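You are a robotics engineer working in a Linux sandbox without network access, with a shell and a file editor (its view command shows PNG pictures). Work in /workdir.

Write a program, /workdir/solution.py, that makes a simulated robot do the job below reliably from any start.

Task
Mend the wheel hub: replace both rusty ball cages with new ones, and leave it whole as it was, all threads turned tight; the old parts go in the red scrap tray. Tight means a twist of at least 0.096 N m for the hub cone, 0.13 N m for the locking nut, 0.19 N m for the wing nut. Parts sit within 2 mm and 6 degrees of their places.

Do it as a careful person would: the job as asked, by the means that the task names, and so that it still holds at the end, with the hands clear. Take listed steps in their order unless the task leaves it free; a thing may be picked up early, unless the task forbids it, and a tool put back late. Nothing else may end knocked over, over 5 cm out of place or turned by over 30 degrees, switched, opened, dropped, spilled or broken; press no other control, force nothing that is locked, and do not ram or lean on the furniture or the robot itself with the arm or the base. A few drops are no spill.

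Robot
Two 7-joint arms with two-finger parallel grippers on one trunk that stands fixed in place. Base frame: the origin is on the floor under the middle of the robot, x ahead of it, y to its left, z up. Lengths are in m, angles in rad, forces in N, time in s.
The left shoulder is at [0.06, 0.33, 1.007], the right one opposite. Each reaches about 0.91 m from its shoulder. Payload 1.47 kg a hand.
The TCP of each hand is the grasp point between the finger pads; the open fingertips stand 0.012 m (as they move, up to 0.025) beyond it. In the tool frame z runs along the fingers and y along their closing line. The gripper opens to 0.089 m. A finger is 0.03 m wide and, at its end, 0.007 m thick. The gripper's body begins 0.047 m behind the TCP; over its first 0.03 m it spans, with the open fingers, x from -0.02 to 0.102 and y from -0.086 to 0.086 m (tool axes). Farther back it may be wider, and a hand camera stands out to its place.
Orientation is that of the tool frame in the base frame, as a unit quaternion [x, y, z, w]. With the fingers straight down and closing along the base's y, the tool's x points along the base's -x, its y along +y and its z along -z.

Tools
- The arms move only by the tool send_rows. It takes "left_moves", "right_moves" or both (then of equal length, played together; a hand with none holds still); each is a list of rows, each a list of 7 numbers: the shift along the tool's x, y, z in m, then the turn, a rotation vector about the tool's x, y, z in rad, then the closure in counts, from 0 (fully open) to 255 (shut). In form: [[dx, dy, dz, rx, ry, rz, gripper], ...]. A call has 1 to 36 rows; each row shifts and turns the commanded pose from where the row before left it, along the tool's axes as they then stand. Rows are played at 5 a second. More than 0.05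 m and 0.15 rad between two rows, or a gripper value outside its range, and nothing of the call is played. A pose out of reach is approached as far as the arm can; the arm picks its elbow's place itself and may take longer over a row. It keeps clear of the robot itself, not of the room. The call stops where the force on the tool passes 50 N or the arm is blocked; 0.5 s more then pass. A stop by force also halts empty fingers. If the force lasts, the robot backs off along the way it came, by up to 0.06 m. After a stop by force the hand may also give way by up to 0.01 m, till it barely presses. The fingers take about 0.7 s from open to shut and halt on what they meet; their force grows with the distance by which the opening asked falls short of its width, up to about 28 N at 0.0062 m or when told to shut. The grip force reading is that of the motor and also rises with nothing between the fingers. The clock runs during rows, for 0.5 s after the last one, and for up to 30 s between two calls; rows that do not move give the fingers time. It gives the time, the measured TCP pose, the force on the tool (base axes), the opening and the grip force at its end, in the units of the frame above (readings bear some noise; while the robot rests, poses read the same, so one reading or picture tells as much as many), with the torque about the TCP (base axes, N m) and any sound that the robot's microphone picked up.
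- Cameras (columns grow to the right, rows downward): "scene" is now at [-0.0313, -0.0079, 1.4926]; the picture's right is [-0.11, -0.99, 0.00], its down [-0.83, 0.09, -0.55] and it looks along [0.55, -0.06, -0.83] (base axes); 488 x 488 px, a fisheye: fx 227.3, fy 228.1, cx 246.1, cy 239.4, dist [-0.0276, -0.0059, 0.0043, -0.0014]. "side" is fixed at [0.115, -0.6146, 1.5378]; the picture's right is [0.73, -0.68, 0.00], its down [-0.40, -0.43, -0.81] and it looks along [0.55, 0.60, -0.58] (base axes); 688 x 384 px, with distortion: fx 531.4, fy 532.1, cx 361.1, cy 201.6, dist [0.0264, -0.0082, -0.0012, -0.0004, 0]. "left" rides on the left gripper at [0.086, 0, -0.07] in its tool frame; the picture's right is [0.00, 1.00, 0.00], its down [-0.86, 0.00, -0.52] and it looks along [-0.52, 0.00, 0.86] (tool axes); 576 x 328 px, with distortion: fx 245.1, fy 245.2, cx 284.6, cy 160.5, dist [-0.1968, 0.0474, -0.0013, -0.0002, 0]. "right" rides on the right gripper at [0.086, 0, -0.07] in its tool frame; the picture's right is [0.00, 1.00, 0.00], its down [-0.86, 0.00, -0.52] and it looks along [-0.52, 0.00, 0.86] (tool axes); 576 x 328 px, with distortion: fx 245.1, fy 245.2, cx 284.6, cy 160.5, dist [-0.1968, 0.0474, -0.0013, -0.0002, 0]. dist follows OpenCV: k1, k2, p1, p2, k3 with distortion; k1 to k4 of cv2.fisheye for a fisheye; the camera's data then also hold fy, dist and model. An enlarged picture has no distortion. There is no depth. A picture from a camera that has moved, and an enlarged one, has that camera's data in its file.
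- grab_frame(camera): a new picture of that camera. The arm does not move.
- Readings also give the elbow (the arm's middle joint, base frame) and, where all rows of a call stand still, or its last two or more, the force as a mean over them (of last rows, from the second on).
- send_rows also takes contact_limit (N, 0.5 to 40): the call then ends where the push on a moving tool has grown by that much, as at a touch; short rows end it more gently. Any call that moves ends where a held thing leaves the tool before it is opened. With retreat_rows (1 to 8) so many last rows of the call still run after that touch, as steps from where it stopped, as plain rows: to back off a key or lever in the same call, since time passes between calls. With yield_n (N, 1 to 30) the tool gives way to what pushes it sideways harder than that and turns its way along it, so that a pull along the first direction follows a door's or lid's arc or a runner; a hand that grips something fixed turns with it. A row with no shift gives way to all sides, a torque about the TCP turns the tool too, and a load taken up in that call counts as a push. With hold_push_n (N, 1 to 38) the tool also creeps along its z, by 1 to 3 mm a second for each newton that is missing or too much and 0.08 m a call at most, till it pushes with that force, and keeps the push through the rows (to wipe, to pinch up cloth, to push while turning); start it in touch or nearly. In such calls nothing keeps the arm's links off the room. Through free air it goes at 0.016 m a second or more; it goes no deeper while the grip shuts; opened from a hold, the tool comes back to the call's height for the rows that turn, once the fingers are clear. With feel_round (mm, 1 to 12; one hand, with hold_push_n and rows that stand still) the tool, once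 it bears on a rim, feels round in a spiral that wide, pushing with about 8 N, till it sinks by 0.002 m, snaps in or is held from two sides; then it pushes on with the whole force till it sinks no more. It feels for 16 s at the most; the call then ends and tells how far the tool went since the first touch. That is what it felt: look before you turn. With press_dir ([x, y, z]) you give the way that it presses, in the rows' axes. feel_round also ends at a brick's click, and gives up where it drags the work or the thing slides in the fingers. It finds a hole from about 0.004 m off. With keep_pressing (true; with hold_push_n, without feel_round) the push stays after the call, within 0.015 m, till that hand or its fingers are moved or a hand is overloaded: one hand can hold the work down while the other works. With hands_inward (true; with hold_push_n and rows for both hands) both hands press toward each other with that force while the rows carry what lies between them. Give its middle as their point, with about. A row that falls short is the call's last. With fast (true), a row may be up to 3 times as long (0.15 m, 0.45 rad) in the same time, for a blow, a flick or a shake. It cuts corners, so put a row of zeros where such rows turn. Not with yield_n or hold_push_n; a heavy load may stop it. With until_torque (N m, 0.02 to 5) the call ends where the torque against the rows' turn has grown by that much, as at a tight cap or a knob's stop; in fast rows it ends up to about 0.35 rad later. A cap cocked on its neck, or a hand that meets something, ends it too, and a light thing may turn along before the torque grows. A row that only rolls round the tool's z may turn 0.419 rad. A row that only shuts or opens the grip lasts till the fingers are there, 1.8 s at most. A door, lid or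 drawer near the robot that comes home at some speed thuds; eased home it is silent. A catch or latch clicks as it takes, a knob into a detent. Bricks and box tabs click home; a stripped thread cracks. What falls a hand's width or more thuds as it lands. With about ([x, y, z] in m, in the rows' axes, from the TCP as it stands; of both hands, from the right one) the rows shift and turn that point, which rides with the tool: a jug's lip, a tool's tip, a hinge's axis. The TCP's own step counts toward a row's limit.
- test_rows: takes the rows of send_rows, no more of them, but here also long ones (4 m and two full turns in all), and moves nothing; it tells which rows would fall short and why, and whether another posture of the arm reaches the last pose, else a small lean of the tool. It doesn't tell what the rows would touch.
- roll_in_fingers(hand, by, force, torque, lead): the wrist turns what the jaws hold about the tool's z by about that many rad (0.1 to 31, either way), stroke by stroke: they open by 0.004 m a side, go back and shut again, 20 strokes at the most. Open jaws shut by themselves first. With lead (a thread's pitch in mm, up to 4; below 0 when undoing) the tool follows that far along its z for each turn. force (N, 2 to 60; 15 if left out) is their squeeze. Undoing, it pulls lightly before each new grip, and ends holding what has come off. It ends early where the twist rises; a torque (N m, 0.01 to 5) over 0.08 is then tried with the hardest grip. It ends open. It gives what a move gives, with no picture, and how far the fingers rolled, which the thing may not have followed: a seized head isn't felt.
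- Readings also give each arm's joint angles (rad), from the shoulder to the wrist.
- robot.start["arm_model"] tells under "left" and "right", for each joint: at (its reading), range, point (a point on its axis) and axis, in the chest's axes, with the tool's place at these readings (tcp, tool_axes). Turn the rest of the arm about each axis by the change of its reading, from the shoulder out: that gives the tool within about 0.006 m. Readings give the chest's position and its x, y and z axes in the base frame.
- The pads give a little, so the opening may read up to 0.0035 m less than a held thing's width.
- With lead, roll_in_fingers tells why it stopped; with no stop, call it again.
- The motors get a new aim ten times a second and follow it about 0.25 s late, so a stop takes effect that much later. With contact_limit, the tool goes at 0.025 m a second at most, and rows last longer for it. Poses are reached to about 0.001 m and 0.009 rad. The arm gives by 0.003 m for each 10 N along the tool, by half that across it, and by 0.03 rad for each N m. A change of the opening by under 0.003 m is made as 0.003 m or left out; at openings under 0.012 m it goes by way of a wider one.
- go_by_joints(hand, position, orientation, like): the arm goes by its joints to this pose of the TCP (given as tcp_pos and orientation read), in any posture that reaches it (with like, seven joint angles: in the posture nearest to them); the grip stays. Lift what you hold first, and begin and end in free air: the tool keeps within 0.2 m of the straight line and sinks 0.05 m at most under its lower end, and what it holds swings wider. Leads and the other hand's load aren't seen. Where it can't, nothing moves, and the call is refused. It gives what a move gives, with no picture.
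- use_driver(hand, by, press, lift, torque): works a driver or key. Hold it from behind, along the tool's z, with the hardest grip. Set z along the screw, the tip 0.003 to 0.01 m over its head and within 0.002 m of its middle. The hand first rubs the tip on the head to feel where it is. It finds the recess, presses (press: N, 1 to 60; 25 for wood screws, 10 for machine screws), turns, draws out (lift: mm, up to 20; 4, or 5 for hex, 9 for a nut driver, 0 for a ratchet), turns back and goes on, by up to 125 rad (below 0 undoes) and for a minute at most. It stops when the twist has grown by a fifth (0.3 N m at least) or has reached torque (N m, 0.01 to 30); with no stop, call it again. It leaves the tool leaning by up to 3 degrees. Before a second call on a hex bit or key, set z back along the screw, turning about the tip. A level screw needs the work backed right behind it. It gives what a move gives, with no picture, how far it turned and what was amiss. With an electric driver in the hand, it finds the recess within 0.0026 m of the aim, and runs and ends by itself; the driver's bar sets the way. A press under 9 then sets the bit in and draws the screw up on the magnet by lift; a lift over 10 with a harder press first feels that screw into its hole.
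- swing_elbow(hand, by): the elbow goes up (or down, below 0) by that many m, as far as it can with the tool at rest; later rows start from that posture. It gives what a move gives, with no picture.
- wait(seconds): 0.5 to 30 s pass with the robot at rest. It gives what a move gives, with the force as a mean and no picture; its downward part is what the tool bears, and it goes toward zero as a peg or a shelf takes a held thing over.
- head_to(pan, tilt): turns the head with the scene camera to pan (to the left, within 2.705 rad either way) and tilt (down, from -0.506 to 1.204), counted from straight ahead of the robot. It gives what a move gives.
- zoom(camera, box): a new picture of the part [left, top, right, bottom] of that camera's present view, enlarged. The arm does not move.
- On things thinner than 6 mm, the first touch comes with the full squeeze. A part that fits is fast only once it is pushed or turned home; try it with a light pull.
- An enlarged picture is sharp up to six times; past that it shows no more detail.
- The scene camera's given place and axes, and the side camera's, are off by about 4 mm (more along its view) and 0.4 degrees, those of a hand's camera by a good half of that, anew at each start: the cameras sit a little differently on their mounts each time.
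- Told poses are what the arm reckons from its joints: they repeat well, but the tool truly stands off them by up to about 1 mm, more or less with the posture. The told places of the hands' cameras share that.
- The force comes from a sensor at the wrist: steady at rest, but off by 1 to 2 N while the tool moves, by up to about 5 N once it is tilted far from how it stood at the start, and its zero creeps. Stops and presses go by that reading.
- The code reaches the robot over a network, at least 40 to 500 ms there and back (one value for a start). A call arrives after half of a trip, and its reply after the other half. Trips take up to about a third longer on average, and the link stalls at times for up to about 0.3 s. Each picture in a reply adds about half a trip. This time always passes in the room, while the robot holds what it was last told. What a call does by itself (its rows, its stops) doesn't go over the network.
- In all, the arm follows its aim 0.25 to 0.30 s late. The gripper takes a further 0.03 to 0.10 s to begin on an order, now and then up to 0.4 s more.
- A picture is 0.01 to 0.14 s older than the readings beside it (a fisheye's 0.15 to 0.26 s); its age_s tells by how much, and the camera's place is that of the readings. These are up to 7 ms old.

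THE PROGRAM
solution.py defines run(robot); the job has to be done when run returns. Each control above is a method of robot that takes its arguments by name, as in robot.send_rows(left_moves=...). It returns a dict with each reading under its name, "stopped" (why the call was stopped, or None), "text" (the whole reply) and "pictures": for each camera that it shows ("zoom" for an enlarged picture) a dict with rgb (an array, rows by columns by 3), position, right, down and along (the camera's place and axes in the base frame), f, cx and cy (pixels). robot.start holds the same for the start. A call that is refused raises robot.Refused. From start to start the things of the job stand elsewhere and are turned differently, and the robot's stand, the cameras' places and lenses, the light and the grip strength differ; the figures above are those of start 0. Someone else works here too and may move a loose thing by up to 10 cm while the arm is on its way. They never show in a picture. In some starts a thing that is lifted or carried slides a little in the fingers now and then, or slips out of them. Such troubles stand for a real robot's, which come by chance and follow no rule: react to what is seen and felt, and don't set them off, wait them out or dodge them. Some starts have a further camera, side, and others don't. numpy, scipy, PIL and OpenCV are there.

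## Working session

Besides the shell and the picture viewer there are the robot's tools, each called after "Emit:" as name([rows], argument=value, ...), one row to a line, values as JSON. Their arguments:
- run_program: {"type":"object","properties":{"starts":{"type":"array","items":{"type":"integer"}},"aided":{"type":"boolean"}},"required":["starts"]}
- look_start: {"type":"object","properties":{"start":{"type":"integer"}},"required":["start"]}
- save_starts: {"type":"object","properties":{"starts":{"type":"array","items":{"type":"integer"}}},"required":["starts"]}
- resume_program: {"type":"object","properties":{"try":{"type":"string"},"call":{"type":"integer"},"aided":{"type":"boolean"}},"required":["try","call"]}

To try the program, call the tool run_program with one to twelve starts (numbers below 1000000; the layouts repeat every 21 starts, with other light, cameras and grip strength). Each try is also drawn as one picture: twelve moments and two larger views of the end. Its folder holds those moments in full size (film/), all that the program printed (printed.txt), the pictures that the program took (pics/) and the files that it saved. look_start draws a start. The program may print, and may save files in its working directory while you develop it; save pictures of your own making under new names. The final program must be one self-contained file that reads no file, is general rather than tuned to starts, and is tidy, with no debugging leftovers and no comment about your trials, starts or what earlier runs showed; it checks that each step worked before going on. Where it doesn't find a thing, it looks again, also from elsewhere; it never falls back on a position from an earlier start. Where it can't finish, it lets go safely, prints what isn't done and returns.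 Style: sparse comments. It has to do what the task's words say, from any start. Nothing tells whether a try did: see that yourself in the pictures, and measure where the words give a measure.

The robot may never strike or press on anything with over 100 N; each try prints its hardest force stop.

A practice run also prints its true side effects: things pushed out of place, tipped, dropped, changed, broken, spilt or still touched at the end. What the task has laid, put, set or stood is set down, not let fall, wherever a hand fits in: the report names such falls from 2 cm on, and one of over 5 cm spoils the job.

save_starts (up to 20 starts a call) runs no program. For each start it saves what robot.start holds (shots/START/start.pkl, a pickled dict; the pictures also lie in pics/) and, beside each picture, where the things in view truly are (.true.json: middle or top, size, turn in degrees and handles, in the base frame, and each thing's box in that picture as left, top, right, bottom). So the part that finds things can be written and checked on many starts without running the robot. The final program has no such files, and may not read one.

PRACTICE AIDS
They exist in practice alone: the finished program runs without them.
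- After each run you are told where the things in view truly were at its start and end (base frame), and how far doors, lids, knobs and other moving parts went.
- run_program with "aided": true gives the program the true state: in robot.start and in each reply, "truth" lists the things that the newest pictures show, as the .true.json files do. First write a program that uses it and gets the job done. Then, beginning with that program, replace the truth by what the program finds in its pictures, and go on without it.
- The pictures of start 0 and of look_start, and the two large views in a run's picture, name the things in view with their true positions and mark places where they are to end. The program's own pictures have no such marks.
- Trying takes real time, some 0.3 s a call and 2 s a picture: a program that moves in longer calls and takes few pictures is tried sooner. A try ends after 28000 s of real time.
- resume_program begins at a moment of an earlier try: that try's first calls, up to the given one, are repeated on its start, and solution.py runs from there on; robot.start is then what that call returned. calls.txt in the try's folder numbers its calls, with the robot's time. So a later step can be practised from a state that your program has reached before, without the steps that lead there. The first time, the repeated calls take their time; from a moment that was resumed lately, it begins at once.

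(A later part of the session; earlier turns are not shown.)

```bash
cd /workdir && wc -l dev/main.py && sed -n 1,480p dev/main.py
```

```text
910 dev/main.py
"""Mends the wheel hub with the left arm: strips it, swaps both ball cages and builds it up again."""
from dataclasses import dataclass, replace
from functools import partial
from typing import Callable, Optional

import cv2
import numpy as np
from scipy.spatial.transform import Rotation as Rot

TURN = 2 * np.pi
UP = np.array([0.0, 0.0, 1.0])
SHOULDER = np.array([0.06, 0.33])
FINGERTIPS = np.array([0.0, 0.0, 0.025])
OPEN = 0.0895
PITCH = 0.001

# Heights over the board.
PLATE_TOP = 0.012
PEDESTAL = 0.012
TRAY_FLOOR = 0.004
AXLE_TOP = 0.178
CRUISE = 0.205

# Places about the jig, x away from the robot: where to try parking a part, and where to look for one.
PARKING = [(-0.115, 0.06), (-0.115, 0.0), (-0.115, -0.06), (-0.035, 0.2), (-0.035, 0.28),
           (-0.125, 0.195), (-0.125, 0.3), (-0.11, 0.37), (-0.11, -0.3), (0.0, -0.33)]
LOOKOUTS = [(x, y) for x in (-0.09, 0.02) for y in (-0.34, -0.17, 0.0, 0.17, 0.34)]


class Trouble(Exception):
    """The job can't go on."""


class Slipped(Exception):
    """The held part has left the fingers."""


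def at(point, height):
    return np.array([point[0], point[1], height])


def apart(a, b):
    return np.linalg.norm(np.asarray(a)[..., :2] - np.asarray(b)[..., :2], axis=-1)


def rotate(points, angle):
    c, s = np.cos(angle), np.sin(angle)
    return np.asarray(points) @ np.array([[c, s], [-s, c]])


def bearing(point):
    return np.arctan2(point[1] - SHOULDER[1], point[0] - SHOULDER[0])


def nearest(angle, target, period=TURN):
    return angle + period * round((target - angle) / period)


def facing(yaw, lean=0.0):
    """Fingers down, camera on the side opposite to yaw; a positive lean brings the camera underneath."""
    return Rot.from_euler('z', yaw) * Rot.from_quat([0, 1, 0, 0]) * Rot.from_euler('y', -lean)


def ramp(x, zero, one):
    return np.clip((x - zero) / (one - zero), 0, 1)


# Colours take the log ratios of red and of blue to green, less those of the wooden board.
def blue(r, b):
    return ramp(b - r, 0.35, 0.55) * ramp(r, -0.12, -0.22)


def red(r, b):
    return ramp(r, 0.2, 0.35) * ramp(r + b, 0.15, 0.3)


def steel(r, b):
    return ramp(b - r, 0.1, 0.28) * ramp(r, -0.3, -0.2) * ramp(r, 0.08, 0.0)


def brass(r, b):
    return ramp(-b - r, 0.06, 0.25)


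def steel_or_brass(r, b):
    return np.maximum(steel(r, b), brass(r, b))


def rust(r, b):
    return ramp(r, 0.15, 0.3) * ramp(b, 0.1, 0.0) * ramp(r + b, 0.05, 0.15)


def bare_wood(r, b):
    return ramp(np.hypot(r, b), 0.2, 0.12)


def disc(radius, sides=32):
    angles = np.arange(sides) * TURN / sides
    return radius * np.column_stack([np.cos(angles), np.sin(angles)])


def box(length, width, x=0.0):
    return np.array([[1, 1], [-1, 1], [-1, -1], [1, -1]]) * [length / 2, width / 2] + [x, 0]


@dataclass(eq=False)
class Shape:
    colour: Callable
    prisms: list  # outline, bottom and top of each, from the lowest up
    face: float  # height of the face with the hole
    hole: float
    period: float = 0.0


@dataclass(eq=False)
class Grasp:
    lean: float
    point: np.ndarray  # the middle of the part's underside, in the tool frame

    @classmethod
    def pinch(cls, height, lean=0.0, finger=FINGERTIPS, ahead=0.0):
        """The grasp that has this point of the fingers so high up the part."""
        lean = np.radians(lean)
        return cls(lean, finger - facing(0, lean).inv().apply([ahead, 0, height]))


@dataclass
class Thread:
    turns: float  # from the first bite to tight
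    twist: float  # wrist torque that makes sure of tight, rubbing included
    stroke: float
    gap: float  # opening at which the fingers can turn round the nut


@dataclass(eq=False)
class Part:
    name: str
    shape: Shape
    width: float
    seat: float
    grasp: Grasp
    thread: Optional[Thread] = None
    mouth: float = 0.0  # height at which the axle enters its hole
    place: Optional[np.ndarray] = None  # where it stands while it is off the axle
    home: Optional[np.ndarray] = None  # where it can be put back
    yaw: float = 0.0
    undone: float = 0.0  # turns
    sight_error: Optional[np.ndarray] = None


HEXAGON = disc(0.017 / np.sqrt(3), 6)
WINGS = ([(box(0.009, 0.004, x), 0.003, 0.018) for x in (-0.0135, 0.0135)]
         + [(box(0.011, 0.004, x), 0.01, 0.022) for x in (-0.0235, 0.0235)])
FLANGES = [(disc(0.026), 0, 0.009), (disc(0.026), 0.063, 0.066), (disc(0.017), 0.066, 0.072)]
NEW_CAGE = Shape(steel_or_brass, [(disc(0.013), 0.002, 0.004)], 0.004, 0.0065)
RUSTY_CAGE = replace(NEW_CAGE, colour=rust)

# A leaning hand clears the axle's tip; a finger's corner reaches the cage that lies sunk in the shell.
FROM_SIDE = Grasp.pinch(0.003, 40, np.array([0.004, 0, 0.0189]))
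FROM_CUP = Grasp.pinch(0.003, -70, np.array([-0.015, 0, 0.0249]), ahead=-0.003)
FROM_ABOVE = Grasp.pinch(-0.001)

WING_NUT = Part('wing nut', Shape(steel, [(disc(0.0094), 0, 0.014)] + WINGS, 0.014, 0.0045, np.pi),
                0.019, 0.154, Grasp.pinch(0.0015), Thread(6.1, 0.36, np.pi, 0.075))
LOCKING_NUT = Part('locking nut', Shape(brass, [(HEXAGON, 0, 0.008)], 0.008, 0.0045, TURN / 6),
                   0.017, 0.146, Grasp.pinch(0.001), Thread(6.0, 0.29, TURN * 5 / 6, 0.027))
DUST_SHIELD = Part('dust shield', Shape(steel, [(disc(0.0175), 0, 0.013)], 0.013, 0.005),
                   0.035, 0.133, Grasp.pinch(0.001), mouth=0.011)
HUB_CONE = Part('hub cone', Shape(steel, [(disc(0.011), 0, 0.005), (HEXAGON, 0.005, 0.014)], 0.014, 0.0045, TURN / 6),
                0.017, 0.128, Grasp.pinch(0.0065), Thread(3.0, 0.2, TURN * 5 / 6, 0.027))
HUB_SHELL = Part('hub shell', Shape(steel, FLANGES, 0.072, 0.0135),
                 0.052, 0.055, Grasp.pinch(0.0645, 40, np.array([0, 0, 0.0103])))
OLD_UPPER = Part('upper rusty cage', RUSTY_CAGE, 0.026, 0.124, FROM_CUP)
OLD_LOWER = Part('lower rusty cage', RUSTY_CAGE, 0.026, 0.052, FROM_SIDE)
NEW_LOWER = Part('new lower cage', NEW_CAGE, 0.026, 0.052, FROM_SIDE)
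NEW_UPPER = Part('new upper cage', NEW_CAGE, 0.026, 0.127, FROM_ABOVE)


class View:
    """A picture of the hand's camera that can be laid out flat at any height."""

    def __init__(self, picture, wood=None, hidden=()):
        self.picture = picture
        self.camera = np.array(picture['position'])
        log = np.log(cv2.GaussianBlur(picture['rgb'].astype(np.float32), (0, 0), 1.0) + 4)
        self.chroma = log[..., ::2] - log[..., 1:2]
        self.neutral = np.median(self.chroma, axis=(0, 1)) if wood is None else wood
        self.chroma -= self.neutral
        mask = np.zeros(log.shape[:2], np.uint8)
        for corners in hidden:
            cv2.fillConvexPoly(mask, cv2.convexHull(self.project(corners).astype(np.int32)), 1)
        self.chroma[mask > 0] = np.nan

    def project(self, points):
        picture = self.picture
        axes = np.array([picture['right'], picture['down'], picture['along']])
        local = (points - self.camera) @ axes.T
        rays = local[..., :2] / np.maximum(local[..., 2:], 0.01)
        k1, k2 = picture.get('dist', (0, 0))[:2]
        r2 = np.minimum((rays ** 2).sum(-1, keepdims=True), 4)
        pixels = picture['f'] * (1 + k1 * r2 + k2 * r2 ** 2) * rays + [picture['cx'], picture['cy']]
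        return pixels.astype(np.float32)

    @staticmethod
    def grid(centre, half, cell):
        steps = np.arange(-round(half / cell), round(half / cell) + 1) * cell
        x, y = np.meshgrid(steps, steps, indexing='ij')
        return np.stack([x, y, 0 * x], -1) + centre

    def flat(self, centre, half, cell):
        """Red and blue ratios on a level square, rows along x; NaN where it isn't seen."""
        pixels = self.project(self.grid(centre, half, cell))
        chroma = cv2.remap(self.chroma, pixels, None, cv2.INTER_LINEAR, borderValue=(np.nan, np.nan))
        return chroma[..., 0], chroma[..., 1]

    def share(self, colour, centre, half):
        values = colour(*self.flat(centre, half, 0.001))
        return np.nanmean(values) if np.isfinite(values).any() else 0.0

    def rectangles(self, colour, centre, half):
        """Middle, length, width and direction of each four-cornered patch of a colour, the largest first."""
        cell = half / 300
        mask = (np.nan_to_num(colour(*self.flat(centre, half, cell))) > 0.5).astype(np.uint8)
        mask = cv2.morphologyEx(mask, cv2.MORPH_OPEN, np.ones((5, 5), np.uint8))
        outlines, _ = cv2.findContours(mask, cv2.RETR_EXTERNAL, cv2.CHAIN_APPROX_SIMPLE)
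        for hull in sorted(map(cv2.convexHull, outlines), key=cv2.contourArea, reverse=True):
            middle, (a, b), angle = cv2.minAreaRect(hull[..., ::-1].copy())
            if cv2.contourArea(hull) > 0.75 * a * b:
                yield (centre + at(np.array(middle) * cell - half, 0), max(a, b) * cell, min(a, b) * cell,
                       np.radians(angle + (90 if b > a else 0)))

    def template(self, shape, foot, yaw, cell):
        """Weights for a shape as seen from here: positive on its top faces, negative round its outline."""
        eye = self.camera - foot
        reach = round((max(np.abs(outline).max() for outline, _, _ in shape.prisms) + 0.012) / cell)

        def pixels(outline, height):
            seen = eye[:2] + (rotate(outline, yaw) - eye[:2]) * (eye[2] - shape.face) / (eye[2] - height)
            return np.round((seen[:, ::-1] / cell + reach) * 16).astype(np.int32)

        body, top = np.zeros((2, 2 * reach + 1, 2 * reach + 1), np.uint8)
        for outline, low, high in shape.prisms:
            hull = cv2.convexHull(np.vstack([pixels(outline, low), pixels(outline, high)]))
            cv2.fillConvexPoly(body, hull, 1, shift=4)
            cv2.fillConvexPoly(top, hull, 0, shift=4)
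            cv2.fillConvexPoly(top, pixels(outline, high), 1, shift=4)
        cv2.fillConvexPoly(top, pixels(disc(shape.hole), shape.face), 0, shift=4)
        around = (body == 0) & (cv2.distanceTransform(1 - body, cv2.DIST_L2, 3) * cell < 0.003)
        return (top / top.sum() - around / around.sum()).astype(np.float32)

    def match(self, shape, foot, half, cell, allowed=None):
        """Score up to 1, place and yaw of the best fit of an upright shape near foot."""
        places = self.grid(foot, half, cell)
        barred = 0 if allowed is None else ~allowed(places)
        yaws = np.arange(0, shape.period or 0.1, 0.1)
        templates = [self.template(shape, foot, yaw, cell) for yaw in yaws]
        span = (len(places) // 2 + len(templates[0]) // 2) * cell
        image = np.nan_to_num(shape.colour(*self.flat(foot + shape.face * UP, span, cell)))
        scores = np.array([cv2.matchTemplate(image, each, cv2.TM_CCORR) - barred for each in templates])
        best = np.unravel_index(scores.argmax(), scores.shape)
        return scores[best], places[best[1:]], yaws[best[0]]


class Arm:
    """Moves a point that rides with the tool. Moves are queued with to() and played with run()."""

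    def __init__(self, robot, hand):
        self.robot, self.hand, self.reply = robot, hand, robot.start
        self.point = np.zeros(3)
        self.closure, self.holding, self.path = 0, False, []
        self.lean = 0.0
        self.yaw = bearing(self.position) + 2.0
        self.sync(self.yaw)

    def read(self, name):
        return np.array(self.reply[f'{self.hand}_{name}'], float)

    @property
    def rotation(self):
        return Rot.from_quat(self.read('orientation'))

    @property
    def position(self):
        return self.read('tcp_pos') + self.rotation.apply(self.point)

    @property
    def width(self):
        return float(self.read('gripper_width'))

    def sync(self, rough_yaw):
        """Goes on from the measured pose."""
        self.aim, self.aim_rotation, self.target = self.read('tcp_pos'), self.rotation, self.position
        across = self.rotation.apply([0, 1, 0])
        self.yaw = nearest(np.arctan2(-across[0], across[1]), rough_yaw)
        forward, _, down = Rot.from_euler('z', -self.yaw).apply(self.rotation.apply([0, 0, 1]))
        lean = np.arctan2(forward, -down)
        if abs(lean - self.lean) > 0.04:
            self.lean = lean

    def ride(self, point):
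        self.target = self.target + facing(self.yaw, self.lean).apply(point - self.point)
        self.point = point

    def still(self, rows):
        """Begins a call with rows that stand still."""
        self.path = [(self.aim, self.aim_rotation, self.closure, self.yaw)] * rows
        return self

    def jaws(self, opening):
        self.holding = False
        self.closure = int(np.clip(round(255 * (1 - opening / OPEN)), 0, 255))
        return self.still(1)

    def to(self, target=None, yaw=None, lean=None, step=0.035, turn=0.41):
        start = np.array([*self.target, self.yaw, self.lean])
        self.target = self.target if target is None else target
        self.yaw = self.yaw if yaw is None else yaw
        self.lean = self.lean if lean is None else lean
        end = np.array([*self.target, self.yaw, self.lean])
        if start[4] or end[4]:
            turn = 0.125
        rows = max(1, np.linalg.norm((end - start)[:3]) / step, np.linalg.norm((end - start)[3:]) / turn)
        for pose in np.linspace(start, end, int(np.ceil(rows - 1e-6)) + 1)[1:]:
            rotation = facing(*pose[3:])
            self.path.append((pose[:3] - rotation.apply(self.point), rotation, self.closure, pose[3]))
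        return self

    def row(self, tcp, rotation, closure):
        shift = self.aim_rotation.inv().apply(tcp - self.aim).round(4)
        turn = (self.aim_rotation.inv() * rotation).as_rotvec().round(4)
        if np.linalg.norm(turn) > 0.149 and abs(turn[2]) > 0.1:
            turn = np.array([0, 0, np.clip(turn[2], -0.418, 0.418)])
        self.aim = self.aim + self.aim_rotation.apply(shift)
        self.aim_rotation = self.aim_rotation * Rot.from_rotvec(turn)
        return [*shift.tolist(), *turn.tolist(), closure]

    def run(self, **options):
        """Plays the queued moves and tells whether one of the options ended them."""
        path, self.path = self.path, []
        for first in range(0, len(path), 36):
            chunk = path[first:first + 36]
            rows = [self.row(*waypoint[:3]) for waypoint in chunk]
            self.reply = self.robot.send_rows(**{f'{self.hand}_moves': rows}, **options)
            stopped = self.reply['stopped']
            if stopped or 'hold_push_n' in options:
                self.sync((chunk[0][3] + chunk[-1][3]) / 2)
            elif np.linalg.norm(self.read('ft_force')) < 2.5:
                error = self.read('tcp_pos') - self.aim
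                self.aim = self.aim + error * (1 if np.linalg.norm(error) > 0.002 else 0.25)
            if self.holding and (self.width < 0.012 or 'left the tool' in (stopped or '')):
                self.holding = False
                raise Slipped
            if stopped and not options:
                raise Trouble(f'the arm was stopped: {stopped}')
            if stopped:
                return True
        return False

    def settle(self):
        """Works off the arm's small standing error, in free air."""
        goal = self.target
        for _ in range(4):
            error = self.position - goal
            if np.linalg.norm(error * [1, 1, 0.5]) < 0.0004:
                return
            self.aim = self.position - facing(self.yaw, self.lean).apply(self.point)
            self.to(goal + 0.002 * UP).to(goal).to().run()

    def lower(self, height, careful=0.009, limit=3):
        """Goes straight down, slowly over the last stretch, and tells whether it touched something."""
        if self.target[2] > height + careful + 0.001:
            self.to(at(self.target, height + careful), step=0.004)
        return self.to(at(self.target, height), step=0.001).run(contact_limit=limit)


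class Job:
    def __init__(self, robot):
        self.robot = robot
        self.arm = Arm(robot, 'left')
        self.first_view = View(robot.start['pictures']['left'])
        self.first_pose = self.arm.position, self.arm.rotation
        self.parts = [replace(part) for part in (WING_NUT, LOCKING_NUT, DUST_SHIELD, HUB_CONE, OLD_UPPER,
                                                 HUB_SHELL, OLD_LOWER, NEW_LOWER, NEW_UPPER)]
        self.wood = self.axle = self.board = self.heading = self.tray = None
        self.scrapped, self.held = 0, None

    def steps(self):
        wing, lock, shield, cone, old_upper, shell, old_lower, new_lower, new_upper = self.parts
        return ([('find the hub', partial(self.find_hub, wing)), ('find the scrap tray', self.find_tray),
                 ('find the new cages', partial(self.find_new_cages, new_upper, new_lower))]
                + [(f'take off the {part.name}', partial(self.strip, part))
                   for part in (wing, lock, shield, cone, old_upper, shell, old_lower)]
                + [(f'fit the {part.name}', partial(self.fit, part))
                   for part in (new_lower, shell, new_upper, cone, shield, lock, wing)])

    # Moving about

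    def on_axle(self, height):
        return at(self.axle, self.board + height)

    def on_board(self, offset):
        return at(self.axle + rotate(offset, self.heading), self.board)

    def clearance(self, place, yaw):
        """Room between the hub and the body of a hand that works at this place."""
        x, y = rotate(self.axle - place[:2], -yaw)
        return np.hypot(max(x - 0.05, -0.125 - x, 0), max(abs(y) - 0.09, 0)) - 0.026

    def best_yaw(self, place, lean=0.0, part=None, avoid=()):
        """A yaw within the wrist's range that keeps the hand off the hub and suits the part's flats."""
        easy = bearing(place) + 0.35
        period = part.shape.period if part else 0

        def cost(yaw):
            askew = abs(nearest(part.yaw, yaw, period) - yaw) if period else 0
            return (0.2 * abs(yaw - easy) + askew + 50 * (askew > period / 8)
                    + 5 * sum(abs(yaw - each) < 0.5 for each in avoid) - 1000 * min(self.clearance(place, yaw), 0.016))

        return min(easy + np.arange(-0.2, 0.8 if lean else 5.7, 0.05), key=cost)

    def travel(self, goal, yaw, lean=0.0):
        """Takes the riding point to the goal, over the axle's tip unless it is a short way."""
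        arm = self.arm
        big_turn = abs(yaw - arm.yaw) > 0.8
        short = apart(goal, arm.target) < 0.05 and not big_turn
        height = max(goal[2], arm.target[2] if short else self.board + CRUISE)
        if arm.target[2] < height:
            arm.to(at(arm.target, height))
        if big_turn:
            arm.to(at(goal, height), arm.yaw if arm.lean else yaw, 0.0).to(yaw=yaw)
        arm.to(at(goal, height), yaw, lean)
        if apart(goal, self.axle) > 0.03 and self.clearance(goal, yaw) < 0.015 and goal[2] < height:
            arm.run()
            arm.to(goal, step=0.005).run(contact_limit=4)
        else:
            arm.to(goal).run()

    def reach(self, place, yaw, grasp, opening):
        """Brings the open fingers down round a part and tells whether they got there."""
        arm = self.arm
        arm.ride(grasp.point)
        arm.jaws(opening)
        self.travel(place + 0.03 * UP, yaw, grasp.lean)
        arm.to(at(arm.target, place[2]), step=0.003).run(contact_limit=4)
        return arm.position[2] < place[2] + 0.002

    def grip(self, part, place):
        """Shuts on a part that stands at this place, which becomes the riding point."""
        arm = self.arm
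        arm.jaws(0).run()
        if not -0.003 < arm.width - part.width < 0.0035:
            return False
        offset = arm.rotation.inv().apply(place - arm.position) * [1, 0, 1]
        arm.ride(arm.point + offset)
        return True

    def carry(self, part):
        self.held, self.arm.holding, part.place = part, True, None

    def release(self, part, rise=0.04):
        self.held = None
        self.arm.jaws(part.width + 0.013).to(self.arm.target + rise * UP).run()

    # Seeing

    def look(self, point=None, half=None, hub=False):
        """The whole picture, or an enlarged one round a point; the fingers are masked, and the hub unless wanted."""
        arm = self.arm
        if point is None:
            picture = self.robot.grab_frame(camera='left')['pictures']['left']
        else:
            tcp, rotation = self.first_pose
            point = tcp + (rotation * arm.rotation.inv()).apply(point - arm.read('tcp_pos'))
            first = self.first_view
            size = np.array(first.chroma.shape[1::-1])
            rows = half * first.picture['f'] / ((point - first.camera) @ first.picture['along'])
            reach = size * np.clip(rows / size[1], 0.085, 0.49)
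            middle = np.clip(first.project(point), reach, size - reach)
            corners = [int(value) for value in (*(middle - reach), *(middle + reach))]
            picture = self.robot.zoom(camera='left', box=corners)['pictures']['zoom']
```

```bash
cd /workdir && sed -n 480,1000p dev/main.py
```

```text
            picture = self.robot.zoom(camera='left', box=corners)['pictures']['zoom']
        finger = np.array([[x, arm.width / 2 + y, z] for x in (-0.017, 0.017)
                           for y, z in ((-0.002, 0.027), (0.01, 0.027), (-0.002, -0.03), (0.03, -0.03))])
        hidden = [arm.read('tcp_pos') + arm.rotation.apply(finger * [1, side, 1]) for side in (1, -1)]
        if self.axle is not None and not hub:
            hidden.append(np.array([self.on_axle(z) + at(rim, 0) for z, radius in ((0.01, 0.03), (0.18, 0.02))
                                    for rim in disc(radius, 8)]))
        return View(picture, self.wood, hidden)

    def hover(self, place, yaw=None, lean=0.0):
        """Goes to where the camera has a place on the board in plain view."""
        arm = self.arm
        yaw = bearing(place) + 0.4 if yaw is None else yaw
        if not arm.holding:
            arm.ride(FINGERTIPS)
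        rotation = facing(yaw, lean)
        camera = rotation.apply([0.086, 0, -0.07] - arm.point) + CRUISE * UP
        ray = rotation.apply([-0.36, 0, 0.93])
        goal = place[:2] - (camera - ray * camera[2] / ray[2])[:2]
        goal = SHOULDER + (goal - SHOULDER) * min(1, 0.8 / apart(goal, SHOULDER))
        self.travel(at(goal, self.board + CRUISE), yaw, lean)

    def see_plate(self, view):
        """Places the jig by the known size of its blue plate."""
        for middle, length, width, direction in view.rectangles(blue, view.camera + [0.15, 0, -0.35], 0.45):
            scale = 0.26 / (length + width)
            if 0.6 < scale < 1.7 and width > 0.75 * length:
                top = view.camera + (middle - view.camera) * scale
                self.axle, self.board = top[:2], top[2] - PLATE_TOP
                self.heading = nearest(direction - np.pi / 2, 0, np.pi)
                return True
        return False

    def find_plate(self):
        arm = self.arm
        if self.see_plate(self.first_view):
            return
        for x, y in ((0.45, 0.2), (0.45, -0.1), (0.4, 0.45), (0.3, 0.2)):
            arm.to(np.array([x, y, 1.15]), bearing((x, y)) + 0.3).run()
            if self.see_plate(self.look()):
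                return
        raise Trouble('the jig is not to be seen')

    def find_hub(self, wing):
        arm = self.arm
        Arm(self.robot, 'right').to(np.array([0.33, -0.42, 1.12])).run()
        self.find_plate()
        arm.ride(FINGERTIPS)
        self.travel(self.on_axle(CRUISE + 0.02), bearing(self.axle) + 0.4)
        view = self.look(hub=True)
        if not self.see_plate(view):
            raise Trouble('the jig is not to be seen from close by')
        self.wood = view.neutral + np.nanmedian(view.flat(self.on_board((-0.095, 0)), 0.03, 0.001), axis=(1, 2))

        arm.jaws(0).to(self.on_axle(AXLE_TOP + 0.016)).run()
        if not arm.lower(self.board + AXLE_TOP - 0.015, careful=0.032, limit=2.5):
            raise Trouble("the axle's tip is not where it was seen")
        self.board = arm.position[2] - AXLE_TOP
        arm.to(self.on_axle(CRUISE)).run()

        # Views from four sides cancel the error of the camera's mount, and show how large it is.
        sides, sightings = bearing(self.axle) + 0.4 + np.arange(4) * TURN / 4, []
        for side in sides:
            arm.jaws(OPEN).to(yaw=side).run()
            foot = self.on_axle(wing.seat)
            sightings.append(self.look(foot, 0.045, hub=True).match(wing.shape, foot, 0.014, 0.0003))
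        scores, places, yaws = map(np.array, zip(*sightings))
        if scores.mean() < 0.3:
            raise Trouble('there is no wing nut on the hub')
        self.axle = places.mean(axis=0)[:2]
        for part in self.parts:
            part.yaw = self.heading
        wing.yaw = yaws[scores.argmax()]
        wing.sight_error = np.mean([rotate(place[:2] - self.axle, -side) for place, side in zip(places, sides)], axis=0)

    def lookouts(self, guess):
        return [at(guess, self.board)] + sorted(map(self.on_board, LOOKOUTS), key=lambda place: apart(place, guess))

    def find_tray(self, yaw=0.4, lean=0.0):
        """Yaw counts from the bearing."""
        if not self.arm.holding:
            self.arm.jaws(OPEN)
        for place in self.lookouts(self.on_board((0, -0.15)) if self.tray is None else self.tray[0]):
            self.hover(place, bearing(place) + yaw, lean)
            view = self.look()
            for middle, length, width, direction in view.rectangles(red, place + 0.018 * UP, 0.3):
                if abs(length - 0.133) < 0.016 and abs(width - 0.107) < 0.016:
                    self.tray = at(middle, self.board + TRAY_FLOOR), direction
                    return view
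        raise Trouble('the red tray is not to be seen')

    def in_tray(self, places, margin):
        middle, direction = self.tray
        local = rotate((places - middle)[..., :2], -direction)
        return (np.abs(local) < np.array([0.06, 0.045]) + margin).all(-1)

    def vacant(self, part, places):
        """Places on the board where this part can be."""
        x, y = np.moveaxis(rotate(places[..., :2] - self.axle, -self.heading), -1, 0)
        free = (x > -0.175) & (x < 0.095) & (np.abs(y) < 0.425)
        for other in self.parts:
            if other is not part and other.place is not None:
                free &= apart(places, other.place) > 0.022
        return free & ~self.in_tray(places, 0.012) if part.shape is RUSTY_CAGE else free

    def inspect(self, part):
        """Looks closely where the part should stand; gives the hand's yaw, the place seen and the part's yaw."""
        arm = self.arm
        yaw = self.best_yaw(part.place)
        face = part.place + part.shape.face * UP
        arm.ride(FINGERTIPS)
        arm.jaws(max(part.width + 0.02, 0.05))
        self.travel(face + 0.04 * UP, yaw)
        view = self.look(face, 0.04)
        score, place, turned = view.match(part.shape, part.place, 0.014, 0.0002, partial(self.vacant, part))
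        return (yaw, place, turned) if score > 0.45 else None

    def confirm(self, part):
        """Brings the part's place up to date if it stands near it."""
        for _ in range(3):
            seen = self.inspect(part)
            if seen is None:
                return False
            yaw, place, part.yaw = seen
            errors = [each.sight_error for each in self.parts if each.sight_error is not None]
            error = part.sight_error if part.sight_error is not None else np.mean(errors or [(0, 0)], axis=0)
            before, part.place = part.place, place - at(rotate(error, yaw), 0)
            if apart(before, part.place) < 0.005:
                return True
        return False

    def search(self, part, guess, level=0.0):
        """Looks all over the board for a part, from near the guess outward, then from the other side."""
        for yaw in (0.4, np.pi):
            for spot in self.lookouts(guess):
                foot = spot + level * UP
                self.arm.jaws(OPEN)
                self.hover(spot, bearing(spot) + yaw)
                view = self.look(foot + part.shape.face * UP, 0.085)
                score, part.place, _ = view.match(part.shape, foot, 0.1, 0.0006, partial(self.vacant, part))
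                if score > 0.3 and self.confirm(part):
                    return
        part.place = None
        raise Trouble(f'the {part.name} is not to be seen')

    def find_new_cages(self, *cages):
        guess = self.tray[0] + at(rotate((-0.08, 0), self.heading), 0)
        for cage in cages:
            self.search(cage, guess, PEDESTAL)
            guess = cage.home = cage.place

    def free_spot(self):
        for offset in PARKING:
            spot = self.on_board(offset)
            if all(part.place is None or apart(spot, part.place) > 0.05 for part in self.parts):
                self.arm.jaws(OPEN)
                self.hover(spot)
                if self.look(spot, 0.06).share(bare_wood, spot, 0.024) > 0.97:
                    return spot
        raise Trouble('there is no room on the board')

    # Parts on the board

    def set_down(self, part, spot, lean=0.0):
        arm = self.arm
        self.travel(spot + 0.02 * UP, self.best_yaw(spot, lean), lean)
        arm.lower(spot[2] - 0.012, careful=0.018)
        part.place = at(arm.position, spot[2])
        self.release(part)
        seen = self.inspect(part)
        if seen is None or apart(seen[1], part.place) > 0.006:
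            self.search(part, part.place)
        else:
            yaw, place, part.yaw = seen
            part.sight_error = rotate((place - part.place)[:2], -yaw)

    def pick(self, part):
        """Takes a part up from the board or its pedestal, wherever it stands by now."""
        arm, blocked = self.arm, []
        for _ in range(6):
            if not self.confirm(part):
                self.search(part, part.place)
            grasp, place = part.grasp, part.place
            if part.shape in (NEW_CAGE, RUSTY_CAGE) and place[2] < self.board + PEDESTAL / 2:
                grasp = FROM_ABOVE
            else:
                part.home = place
            yaw = self.best_yaw(place, grasp.lean, part, blocked)
            if not self.reach(place, yaw, grasp, part.width + 0.014):
                blocked.append(yaw)
            elif self.grip(part, place):
                self.carry(part)
                arm.to(arm.target + 0.03 * UP, step=0.01).run()
                return
            self.release(part)
        raise Trouble(f'the {part.name} gives no hold')

    def scrap(self, cage):
        """Sets the held cage down in the tray, where the hand has to stand more upright."""
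        arm = self.arm
        yaw, lean = (np.pi, -np.radians(50)) if arm.lean < 0 else (0.3, min(arm.lean, np.radians(22)))
        for attempt in range(4):
            if attempt:
                self.find_tray(yaw, lean)
            middle, direction = self.tray
            ends = [middle + at(rotate((side * 0.022, 0), direction), 0) for side in (1, -1)]
            spot = sorted(ends, key=lambda end: -apart(end, self.axle))[self.scrapped]
            self.travel(spot + 0.035 * UP, bearing(spot) + yaw, lean)
            if self.look().share(red, middle, 0.035) > 0.75:
                arm.lower(spot[2], careful=0.015)
                if arm.position[2] < spot[2] + 0.017:
                    self.release(cage)
                    return
        raise Trouble('the tray takes no cage')

    def count_scrap(self):
        self.find_tray()
        middle = self.tray[0]
        view = self.look(middle, 0.07)
        found = []

        def allowed(places):
            return np.all([self.in_tray(places, 0)] + [apart(places, each) > 0.015 for each in found], axis=0)

        for _ in range(2):
            score, place, _ = view.match(RUSTY_CAGE, middle, 0.07, 0.0005, allowed)
            if score > 0.5:
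                found.append(place)
        return len(found)

    # Parts on the axle

    def stroke_range(self, nut):
        middle = bearing(self.axle) + np.pi
        return middle - nut.thread.stroke / 2, middle + nut.thread.stroke / 2

    def nut_place(self, nut):
        return self.on_axle(nut.seat + PITCH * np.clip(nut.undone, 0, nut.thread.turns))

    def regrip(self, nut, yaw, settle=False):
        arm = self.arm
        arm.ride(nut.grasp.point)
        arm.jaws(nut.thread.gap).to(self.nut_place(nut), yaw).run()
        if settle:
            arm.settle()
        if not self.grip(nut, self.nut_place(nut)):
            raise Trouble(f'the {nut.name} gives no hold on the axle')

    def lift_off(self, part):
        self.carry(part)
        for _ in range(2):
            if not self.arm.to(at(self.arm.target, self.board + CRUISE), step=0.005).run(contact_limit=10):
                return
        raise Trouble(f'the {part.name} does not come off the axle')

    def unscrew(self, nut):
        """Undoes the gripped nut stroke by stroke, until it follows a light pull."""
        arm, thread = self.arm, nut.thread
        low, high = self.stroke_range(nut)
        if not nut.undone:
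            arm.to(yaw=arm.yaw + 0.15, turn=0.05).run()
        middles = []
        while nut.undone < thread.turns + 4:
            start = arm.position
            nut.undone += (high - arm.yaw) / TURN
            end = at(arm.target, self.nut_place(nut)[2])
            arm.to(end, high)
            pull = nut.undone > thread.turns
            if pull:
                arm.to(end + 0.0025 * UP).to()
            arm.run()
            if pull and arm.position[2] > end[2] + 0.0013 and arm.read('ft_force')[2] > -2:
                return
            if thread.stroke == np.pi and 0.9 < nut.undone < 4:
                # Half a turn carries the hand evenly round the true axis.
                middles.append((start + arm.position)[:2] / 2)
                self.axle = np.mean(middles, axis=0)
            self.regrip(nut, low)
        raise Trouble(f'the {nut.name} does not come undone')

    def take(self, part):
        """Grips a part where it sits on the axle, lifts it off, and tells whether it was there."""
        arm, grasp = self.arm, part.grasp
        place, yaw = self.on_axle(part.seat), bearing(self.axle) + 0.3
        if part.thread:
            period = part.shape.period
            place, yaw = self.nut_place(part), nearest(part.yaw, self.stroke_range(part)[0] + period / 2 - 0.3, period)
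        if grasp is FROM_CUP:
            arm.ride(grasp.point)
            arm.jaws(0.03)
            self.travel(self.on_axle(CRUISE), bearing(self.axle) + np.pi, grasp.lean)
            arm.to(place + 0.005 * UP).run()
            arm.settle()
            arm.lower(place[2] - 0.003, limit=2)
        elif self.reach(place, yaw, grasp, part.width + 0.013):
            arm.settle()
        if arm.position[2] > place[2] + 0.002 or not self.grip(part, place):
            self.release(part)
            return False
        if part.thread:
            self.unscrew(part)
            part.yaw = arm.yaw
        self.lift_off(part)
        return True

    def strip(self, part):
        """Takes a part off the axle: a rusty cage goes in the tray, any other onto the board."""
        arm, rusty = self.arm, part.shape is RUSTY_CAGE
        spot = None if rusty else self.free_spot()
        for _ in range(5):
            try:
                if part.place is not None:
                    self.pick(part)
                elif not self.take(part) and not self.take(part):
                    self.search(part, self.axle)
                if self.held is part:
                    self.scrap(part) if rusty else self.set_down(part, spot, part.grasp.lean)
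            except Slipped:
                self.held = None
                if apart(arm.position, self.axle) < 0.02:
                    continue
                if not rusty:
                    self.search(part, arm.position)
            if not rusty:
                return
            last_seen = arm.position
            if self.count_scrap() > self.scrapped:
                self.scrapped += 1
                return
            if part.place is None:
                self.search(part, last_seen)
        raise Trouble(f'the {part.name} keeps getting away')

    def slide_on(self, part):
        """Lowers the held part along the axle as far as it goes and tells whether that is far enough."""
        arm = self.arm
        rest, yaw = self.on_axle(part.seat), bearing(self.axle) + 0.3
        if part.thread:
            part.undone = part.thread.turns
            rest, yaw = self.nut_place(part), self.stroke_range(part)[1]
        self.travel(self.on_axle(AXLE_TOP + 0.02), yaw, arm.lean)
        entry = self.on_axle(AXLE_TOP - part.mouth)
        if not arm.to(entry + 0.004 * UP, step=0.004).run(contact_limit=3):
            arm.settle()
            arm.to(entry - 0.005 * UP, step=0.001)
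            arm.lower(rest[2] - 0.005, careful=0.011, limit=3.5)
        for spiral in (3, 6):
            if arm.position[2] < rest[2] + 0.009:
                break
            arm.still(5).run(hold_push_n=8, feel_round=spiral, press_dir=arm.rotation.inv().apply(-UP).tolist())
            if arm.position[2] > rest[2] + 0.003:
                arm.lower(rest[2] - 0.005, careful=0.011, limit=3.5)
        return arm.position[2] < rest[2] + 0.009

    def tighten(self, nut):
        """Screws the nut down in long strokes, and in small steps once the twist rises."""
        arm, thread = self.arm, nut.thread
        period = nut.shape.period
        low, high = self.stroke_range(nut)
        self.regrip(nut, arm.yaw, settle=True)
        zero = arm.read('wrist_torque')[2]
        twist, careful = 0.0, 0
        while nut.undone > -4 and twist < thread.twist:
            if arm.yaw < low + (-0.3 if careful else 0.25):
                self.regrip(nut, arm.yaw + period * np.floor((high + 0.3 - arm.yaw) / period))
            before = arm.yaw
            if careful:
                step = 0.1 if twist < 0.15 else 0.05 if twist < 0.27 else 0.025
                arm.to(yaw=arm.yaw - step, turn=0.05).run()
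                twist = arm.read('wrist_torque')[2] - zero
                careful = 4 if twist > 0.09 else careful - 1
            else:
                start = at(arm.target, self.nut_place(nut)[2])
                if nut.undone > thread.turns - 1.4:
                    start = start - 0.0012 * UP
                    arm.to(start).run()
                arm.to(start - PITCH * (arm.yaw - low) / TURN * UP, low, turn=0.27)
                careful = 4 if arm.run(until_torque=0.12) else 0
            nut.undone -= (before - arm.yaw) / TURN
        self.release(nut, 0.05)
        if twist < thread.twist:
            raise Trouble(f'the {nut.name} does not get tight')
        if nut.undone > 0.7:
            raise Trouble(f'the {nut.name} is tight {nut.undone:.1f} turns short of its seat')

    def fit(self, part):
        arm = self.arm
        for _ in range(6):
            try:
                self.pick(part)
                if arm.lean == part.grasp.lean and self.slide_on(part):
                    break
                self.set_down(part, part.home, arm.lean)
            except Slipped:
                self.held = None
                if apart(arm.position, self.axle) < 0.006 and arm.position[2] < self.board + AXLE_TOP - 0.004:
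                    break
                self.search(part, arm.position)
        else:
            raise Trouble(f'the {part.name} does not go on the axle')
        self.held = None
        self.tighten(part) if part.thread else self.release(part)

    def stand_clear(self):
        """Puts down whatever is still held and takes the hand away."""
        arm = self.arm
        if self.board is None:
            return
        if self.held and apart(arm.position, self.axle) > 0.02:
            arm.lower(self.board - 0.012)
        elif self.held:
            arm.lower(self.board + self.held.seat - 0.005)
        arm.jaws(arm.width + 0.014)
        arm.ride(FINGERTIPS)
        self.travel(at(self.on_board((-0.2, 0.1)), self.board + 0.28), bearing(self.axle) + 0.6)


def run(robot):
    job = Job(robot)
    steps = job.steps()
    try:
        while steps:
            steps[0][1]()
            steps.pop(0)
        print('The hub is mended.')
    except (Trouble, Slipped, robot.Refused) as trouble:
        print(f'Stopped: {trouble}. Not done: {", ".join(name for name, _ in steps)}.')
    try:
        job.stand_clear()
    except (Trouble, Slipped, robot.Refused) as trouble:
        print(f'The hand may not be clear: {trouble}.')
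```

```bash
cd /workdir && cat dev/wrap.py dev/build.py; ls runs | tail -20
```

```text
# ---- development wrapper ----
import pickle as _pk, time as _time, traceback as _tb
_real_run = run
class _Dev:
    SAVE = True
    def __init__(s, robot):
        s.r = robot; s.Refused = robot.Refused; s.start = robot.start; s.f = open('log.txt', 'w'); s.n = 0; s.t = 0; s.job = None
        s.truth = {}; s.seen = {}; s.rel = None; s.relname = None; s.events = []; s.calls = 0; s.last = robot.start
    def log(s, *a, loud=False):
        l = '%4.0f ' % s.t + ' '.join(map(str, a)); s.f.write(l + '\n'); s.f.flush()
        if loud: s.events.append(l[:150])
    def ref(s):
        j = s.job
        return np.zeros(3) if j is None or j.axle is None else at(j.axle, j.board)
    def mm(s, p): return '[%s]' % ' '.join('%.1f' % v for v in (np.array(p) - s.ref()[:len(p)]) * 1000)
    def note(s, r):
        s.t = r.get('time', s.t); s.calls += 1
        T = [t for t in r.get('truth', []) if 'centre' in t]
        j = s.job
        if j is None or 'left_tcp_pos' not in r: return
        held = j.held.name if j.held else None
        tn = None if not held else 'rusty ball cage' if 'rusty' in held else 'new ball cage' if 'new' in held else held
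        tcp = np.array(r['left_tcp_pos']); R = Rot.from_quat(r['left_orientation']); wp = tcp + R.apply(j.arm.point)
        for t in T:
            c = np.array(t['centre'])
            if t['name'] in ('red scrap tray', 'axle jig', 'hub shell', 'wing nut', 'locking nut', 'dust shield', 'hub cone') and t['name'] != tn:
                o = s.seen.get(t['name'])
                if o is not None and apart(c, o) > (0.0015 if 'jig' in t['name'] else 0.005): s.log('** MOVED', t['name'], s.mm(o), s.mm(c), t['yaw'], t['tilt'], 'hand', s.mm(wp), loud=True)
                s.seen[t['name']] = c
        if held != s.relname: s.rel, s.relname = None, held
        if held:
            s.seen.pop(tn, None)
            c = [t for t in T if t['name'] == tn]
            if c:
                t = min(c, key=lambda t: np.linalg.norm(np.array(t['centre']) - wp)); d = np.array(t['centre']) - wp
                rel = R.inv().apply(d)
                if np.linalg.norm(d) < 0.045:
                    if s.rel is None: s.rel = rel; s.log('   in hand', held, (d * 1000).round(1), 'tilt', t['tilt'])
                    elif np.linalg.norm(rel - s.rel) > 0.0019:
                        s.log('** SLIDE', held, ((rel - s.rel) * 1000).round(1), 'tilt', t['tilt'], 'w', r['left_gripper_width'], 'at', s.mm(wp), loud=True); s.rel = rel
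        s.T = T
    def send_rows(s, **k):
        r = s.r.send_rows(**k); s.note(r)
        if 'left_moves' in k and s.job:
            wp = np.array(r['left_tcp_pos']) + Rot.from_quat(r['left_orientation']).apply(s.job.arm.point)
            snd = [l for l in r['text'].split('\n') if any(w in l for w in ('crack', 'thud', 'click', 'first touch'))and not l.startswith('truth')]
            s.log('     .', len(k['left_moves']), ' '.join('%s=%s' % (a[:7], b) for a, b in k.items() if a not in ('left_moves', 'press_dir')), s.mm(wp), 'yaw %.2f' % s.job.arm.yaw, 'w%.1f' % (r['left_gripper_width'] * 1000), 'F', r['left_ft_force'], 'Tz', r['left_wrist_torque'][2], (r['stopped'] or '')[:70], *snd, loud=bool(snd) or 'feel_round' in k)
        return r
    def keep(s, r, cam):
        s.t = r.get('time', s.t); a = s.job.arm; s.calls += 1
        pic = dict(r['pictures'][cam], tcp=a.read('tcp_pos'), quat=a.rotation.as_quat(), truth=r.get('truth'), width=a.width, wood=s.job.wood, axle=s.job.axle, board=s.job.board)
        s.T = [t for t in r.get('truth', []) if 'centre' in t]
        if s.SAVE: _pk.dump(pic, open('p%03d.pkl' % s.n, 'wb'))
        s.log('   picture', s.n, cam); s.n += 1
        return r
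    def zoom(s, **k): return s.keep(s.r.zoom(**k), 'zoom')
    def grab_frame(s, **k): return s.keep(s.r.grab_frame(**k), k['camera'])
    def __getattr__(s, n): return getattr(s.r, n)
def _trace(cls, name, dev, loud=False):
    f = getattr(cls, name)
    def g(self, *a, **k):
        tag = name + ' ' + ' '.join(x.name for x in a if isinstance(x, Part))
        dev.log('>', tag, loud=loud and dev.t > 60)
        try: out = f(self, *a, **k)
        except Slipped: dev.log('** SLIPPED in', tag, dev.mm(dev.job.arm.position), loud=name in ('take', 'pick', 'scrap', 'slide_on', 'set_down')); raise
        extra = ''
        for x in a:
            if isinstance(x, Part):
                tn = 'rusty ball cage' if 'rusty' in x.name else 'new ball cage' if 'new' in x.name else x.name
                extra = 'place %s undone %.2f err %s true %s' % (None if x.place is None else dev.mm(x.place), x.undone, None if x.sight_error is None else (x.sight_error * 1000).round(1), [(dev.mm(t['centre']), t['yaw'], t['tilt']) for t in getattr(dev, 'T', []) if t['name'] == tn])
        dev.log('<', tag, '' if out is None or isinstance(out, (View, Grasp, tuple)) else out, extra, loud=out is False and name in ('slide_on', 'take', 'reach', 'grip'))
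        if name == 'tighten': dev.turns.append('%.2f' % a[0].undone)
        return out
    setattr(cls, name, g)
def run(robot):
    np.set_printoptions(suppress=True)
    dev = _Dev(robot); dev.turns = []; t0 = _time.time()
    init = Job.__init__
    def hook(self, r): init(self, r); dev.job = self
    Job.__init__ = hook
    for n in 'find_hub find_tray confirm search free_spot set_down pick scrap count_scrap unscrew take slide_on tighten strip fit reach grip'.split(): _trace(Job, n, dev, loud=n == 'search')
    m = View.match
    def match(self, shape, *a, **k):
        o = m(self, shape, *a, **k); dev.log('   match %.2f' % o[0], dev.mm(o[1]), 'yaw %.1f' % o[2]); return o
    View.match = match
    sh = View.share
    def share(self, colour, *a):
        o = sh(self, colour, *a); dev.log('   share', colour.__name__, '%.3f' % o); return o
    View.share = share
    st = Job.steps
    def steps(self):
        out = []
        for i, (name, f) in enumerate(st(self)):
            def g(f=f, i=i, name=name):
                a = self.arm
                state = dict(job={k: getattr(self, k) for k in 'wood axle board heading tray scrapped'.split()}, parts=[{k: getattr(p, k) for k in 'place home yaw undone sight_error'.split()} for p in self.parts], arm=dict(point=a.point, closure=a.closure, lean=a.lean, yaw=a.yaw, aim=a.aim, target=a.target), rot=a.aim_rotation.as_quat(), step=i, call=dev.calls, first={k: v for k, v in self.first_view.picture.items() if k != 'rgb'}, pose=(self.first_pose[0], self.first_pose[1].as_quat()))
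                _pk.dump(state, open('state%02d.pk' % i, 'wb')); dev.log('=== STEP', i, name, 'call', dev.calls, 'axle', None if self.axle is None else (self.axle * 1000).round(1), self.board); f()
            out.append((name, g))
        if 'STATE' in globals():
            S = _pk.loads(STATE); self.__dict__.update(S['job']); self.arm.__dict__.update(S['arm']); self.arm.aim_rotation = Rot.from_quat(S['rot'])
            for p, d in zip(self.parts, S['parts']): p.__dict__.update(d)
            dev.calls = S['call']; out = out[S['step']:globals().get('UNTIL')]
        return out
    Job.steps = steps
    if 'STATE' in globals():
        S = _pk.loads(STATE); dev.start = dict(robot.start, pictures={'left': dict(S['first'], rgb=np.ones((328, 576, 3), np.uint8))})
        def hook2(self, r): hook(self, r); self.first_pose = S['pose'][0], Rot.from_quat(S['pose'][1])
        Job.__init__ = hook2
    if 'TWEAK' in globals(): TWEAK(dev)
    try: _real_run(dev)
    except Exception: print(_tb.format_exc()[-900:]); dev.log(_tb.format_exc())
    print('\n'.join(dev.events[:14])); print('turns', dev.turns, 'calls', dev.calls, 'pics', dev.n, 'time %.0f real %.0f' % (dev.t, _time.time() - t0))
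"""build.py [state.pk [until]] [-t tweak.py]"""
import sys
a=sys.argv[1:]; s=open('/workdir/dev/main.py').read()+open('/workdir/dev/wrap.py').read()
if '-t' in a:
    i=a.index('-t'); s+='\n'+open(a[i+1]).read(); del a[i:i+2]
if a:
    import pickle; b=open(a[0],'rb').read(); s+='\nSTATE = %r\n'%b; print('resume at call',pickle.loads(b)['call'])
    if len(a)>1: s+='UNTIL = %s\n'%a[1]
open('/workdir/solution.py','w').write(s)
012_start0
013_start0
014_start0
015_start0
016_start0
017_start0
018_start0
019_start0
020_start1
020_start10
020_start2
020_start3
020_start4
020_start5
020_start6
020_start7
020_start8
020_start9
021_start11
021_start12
```

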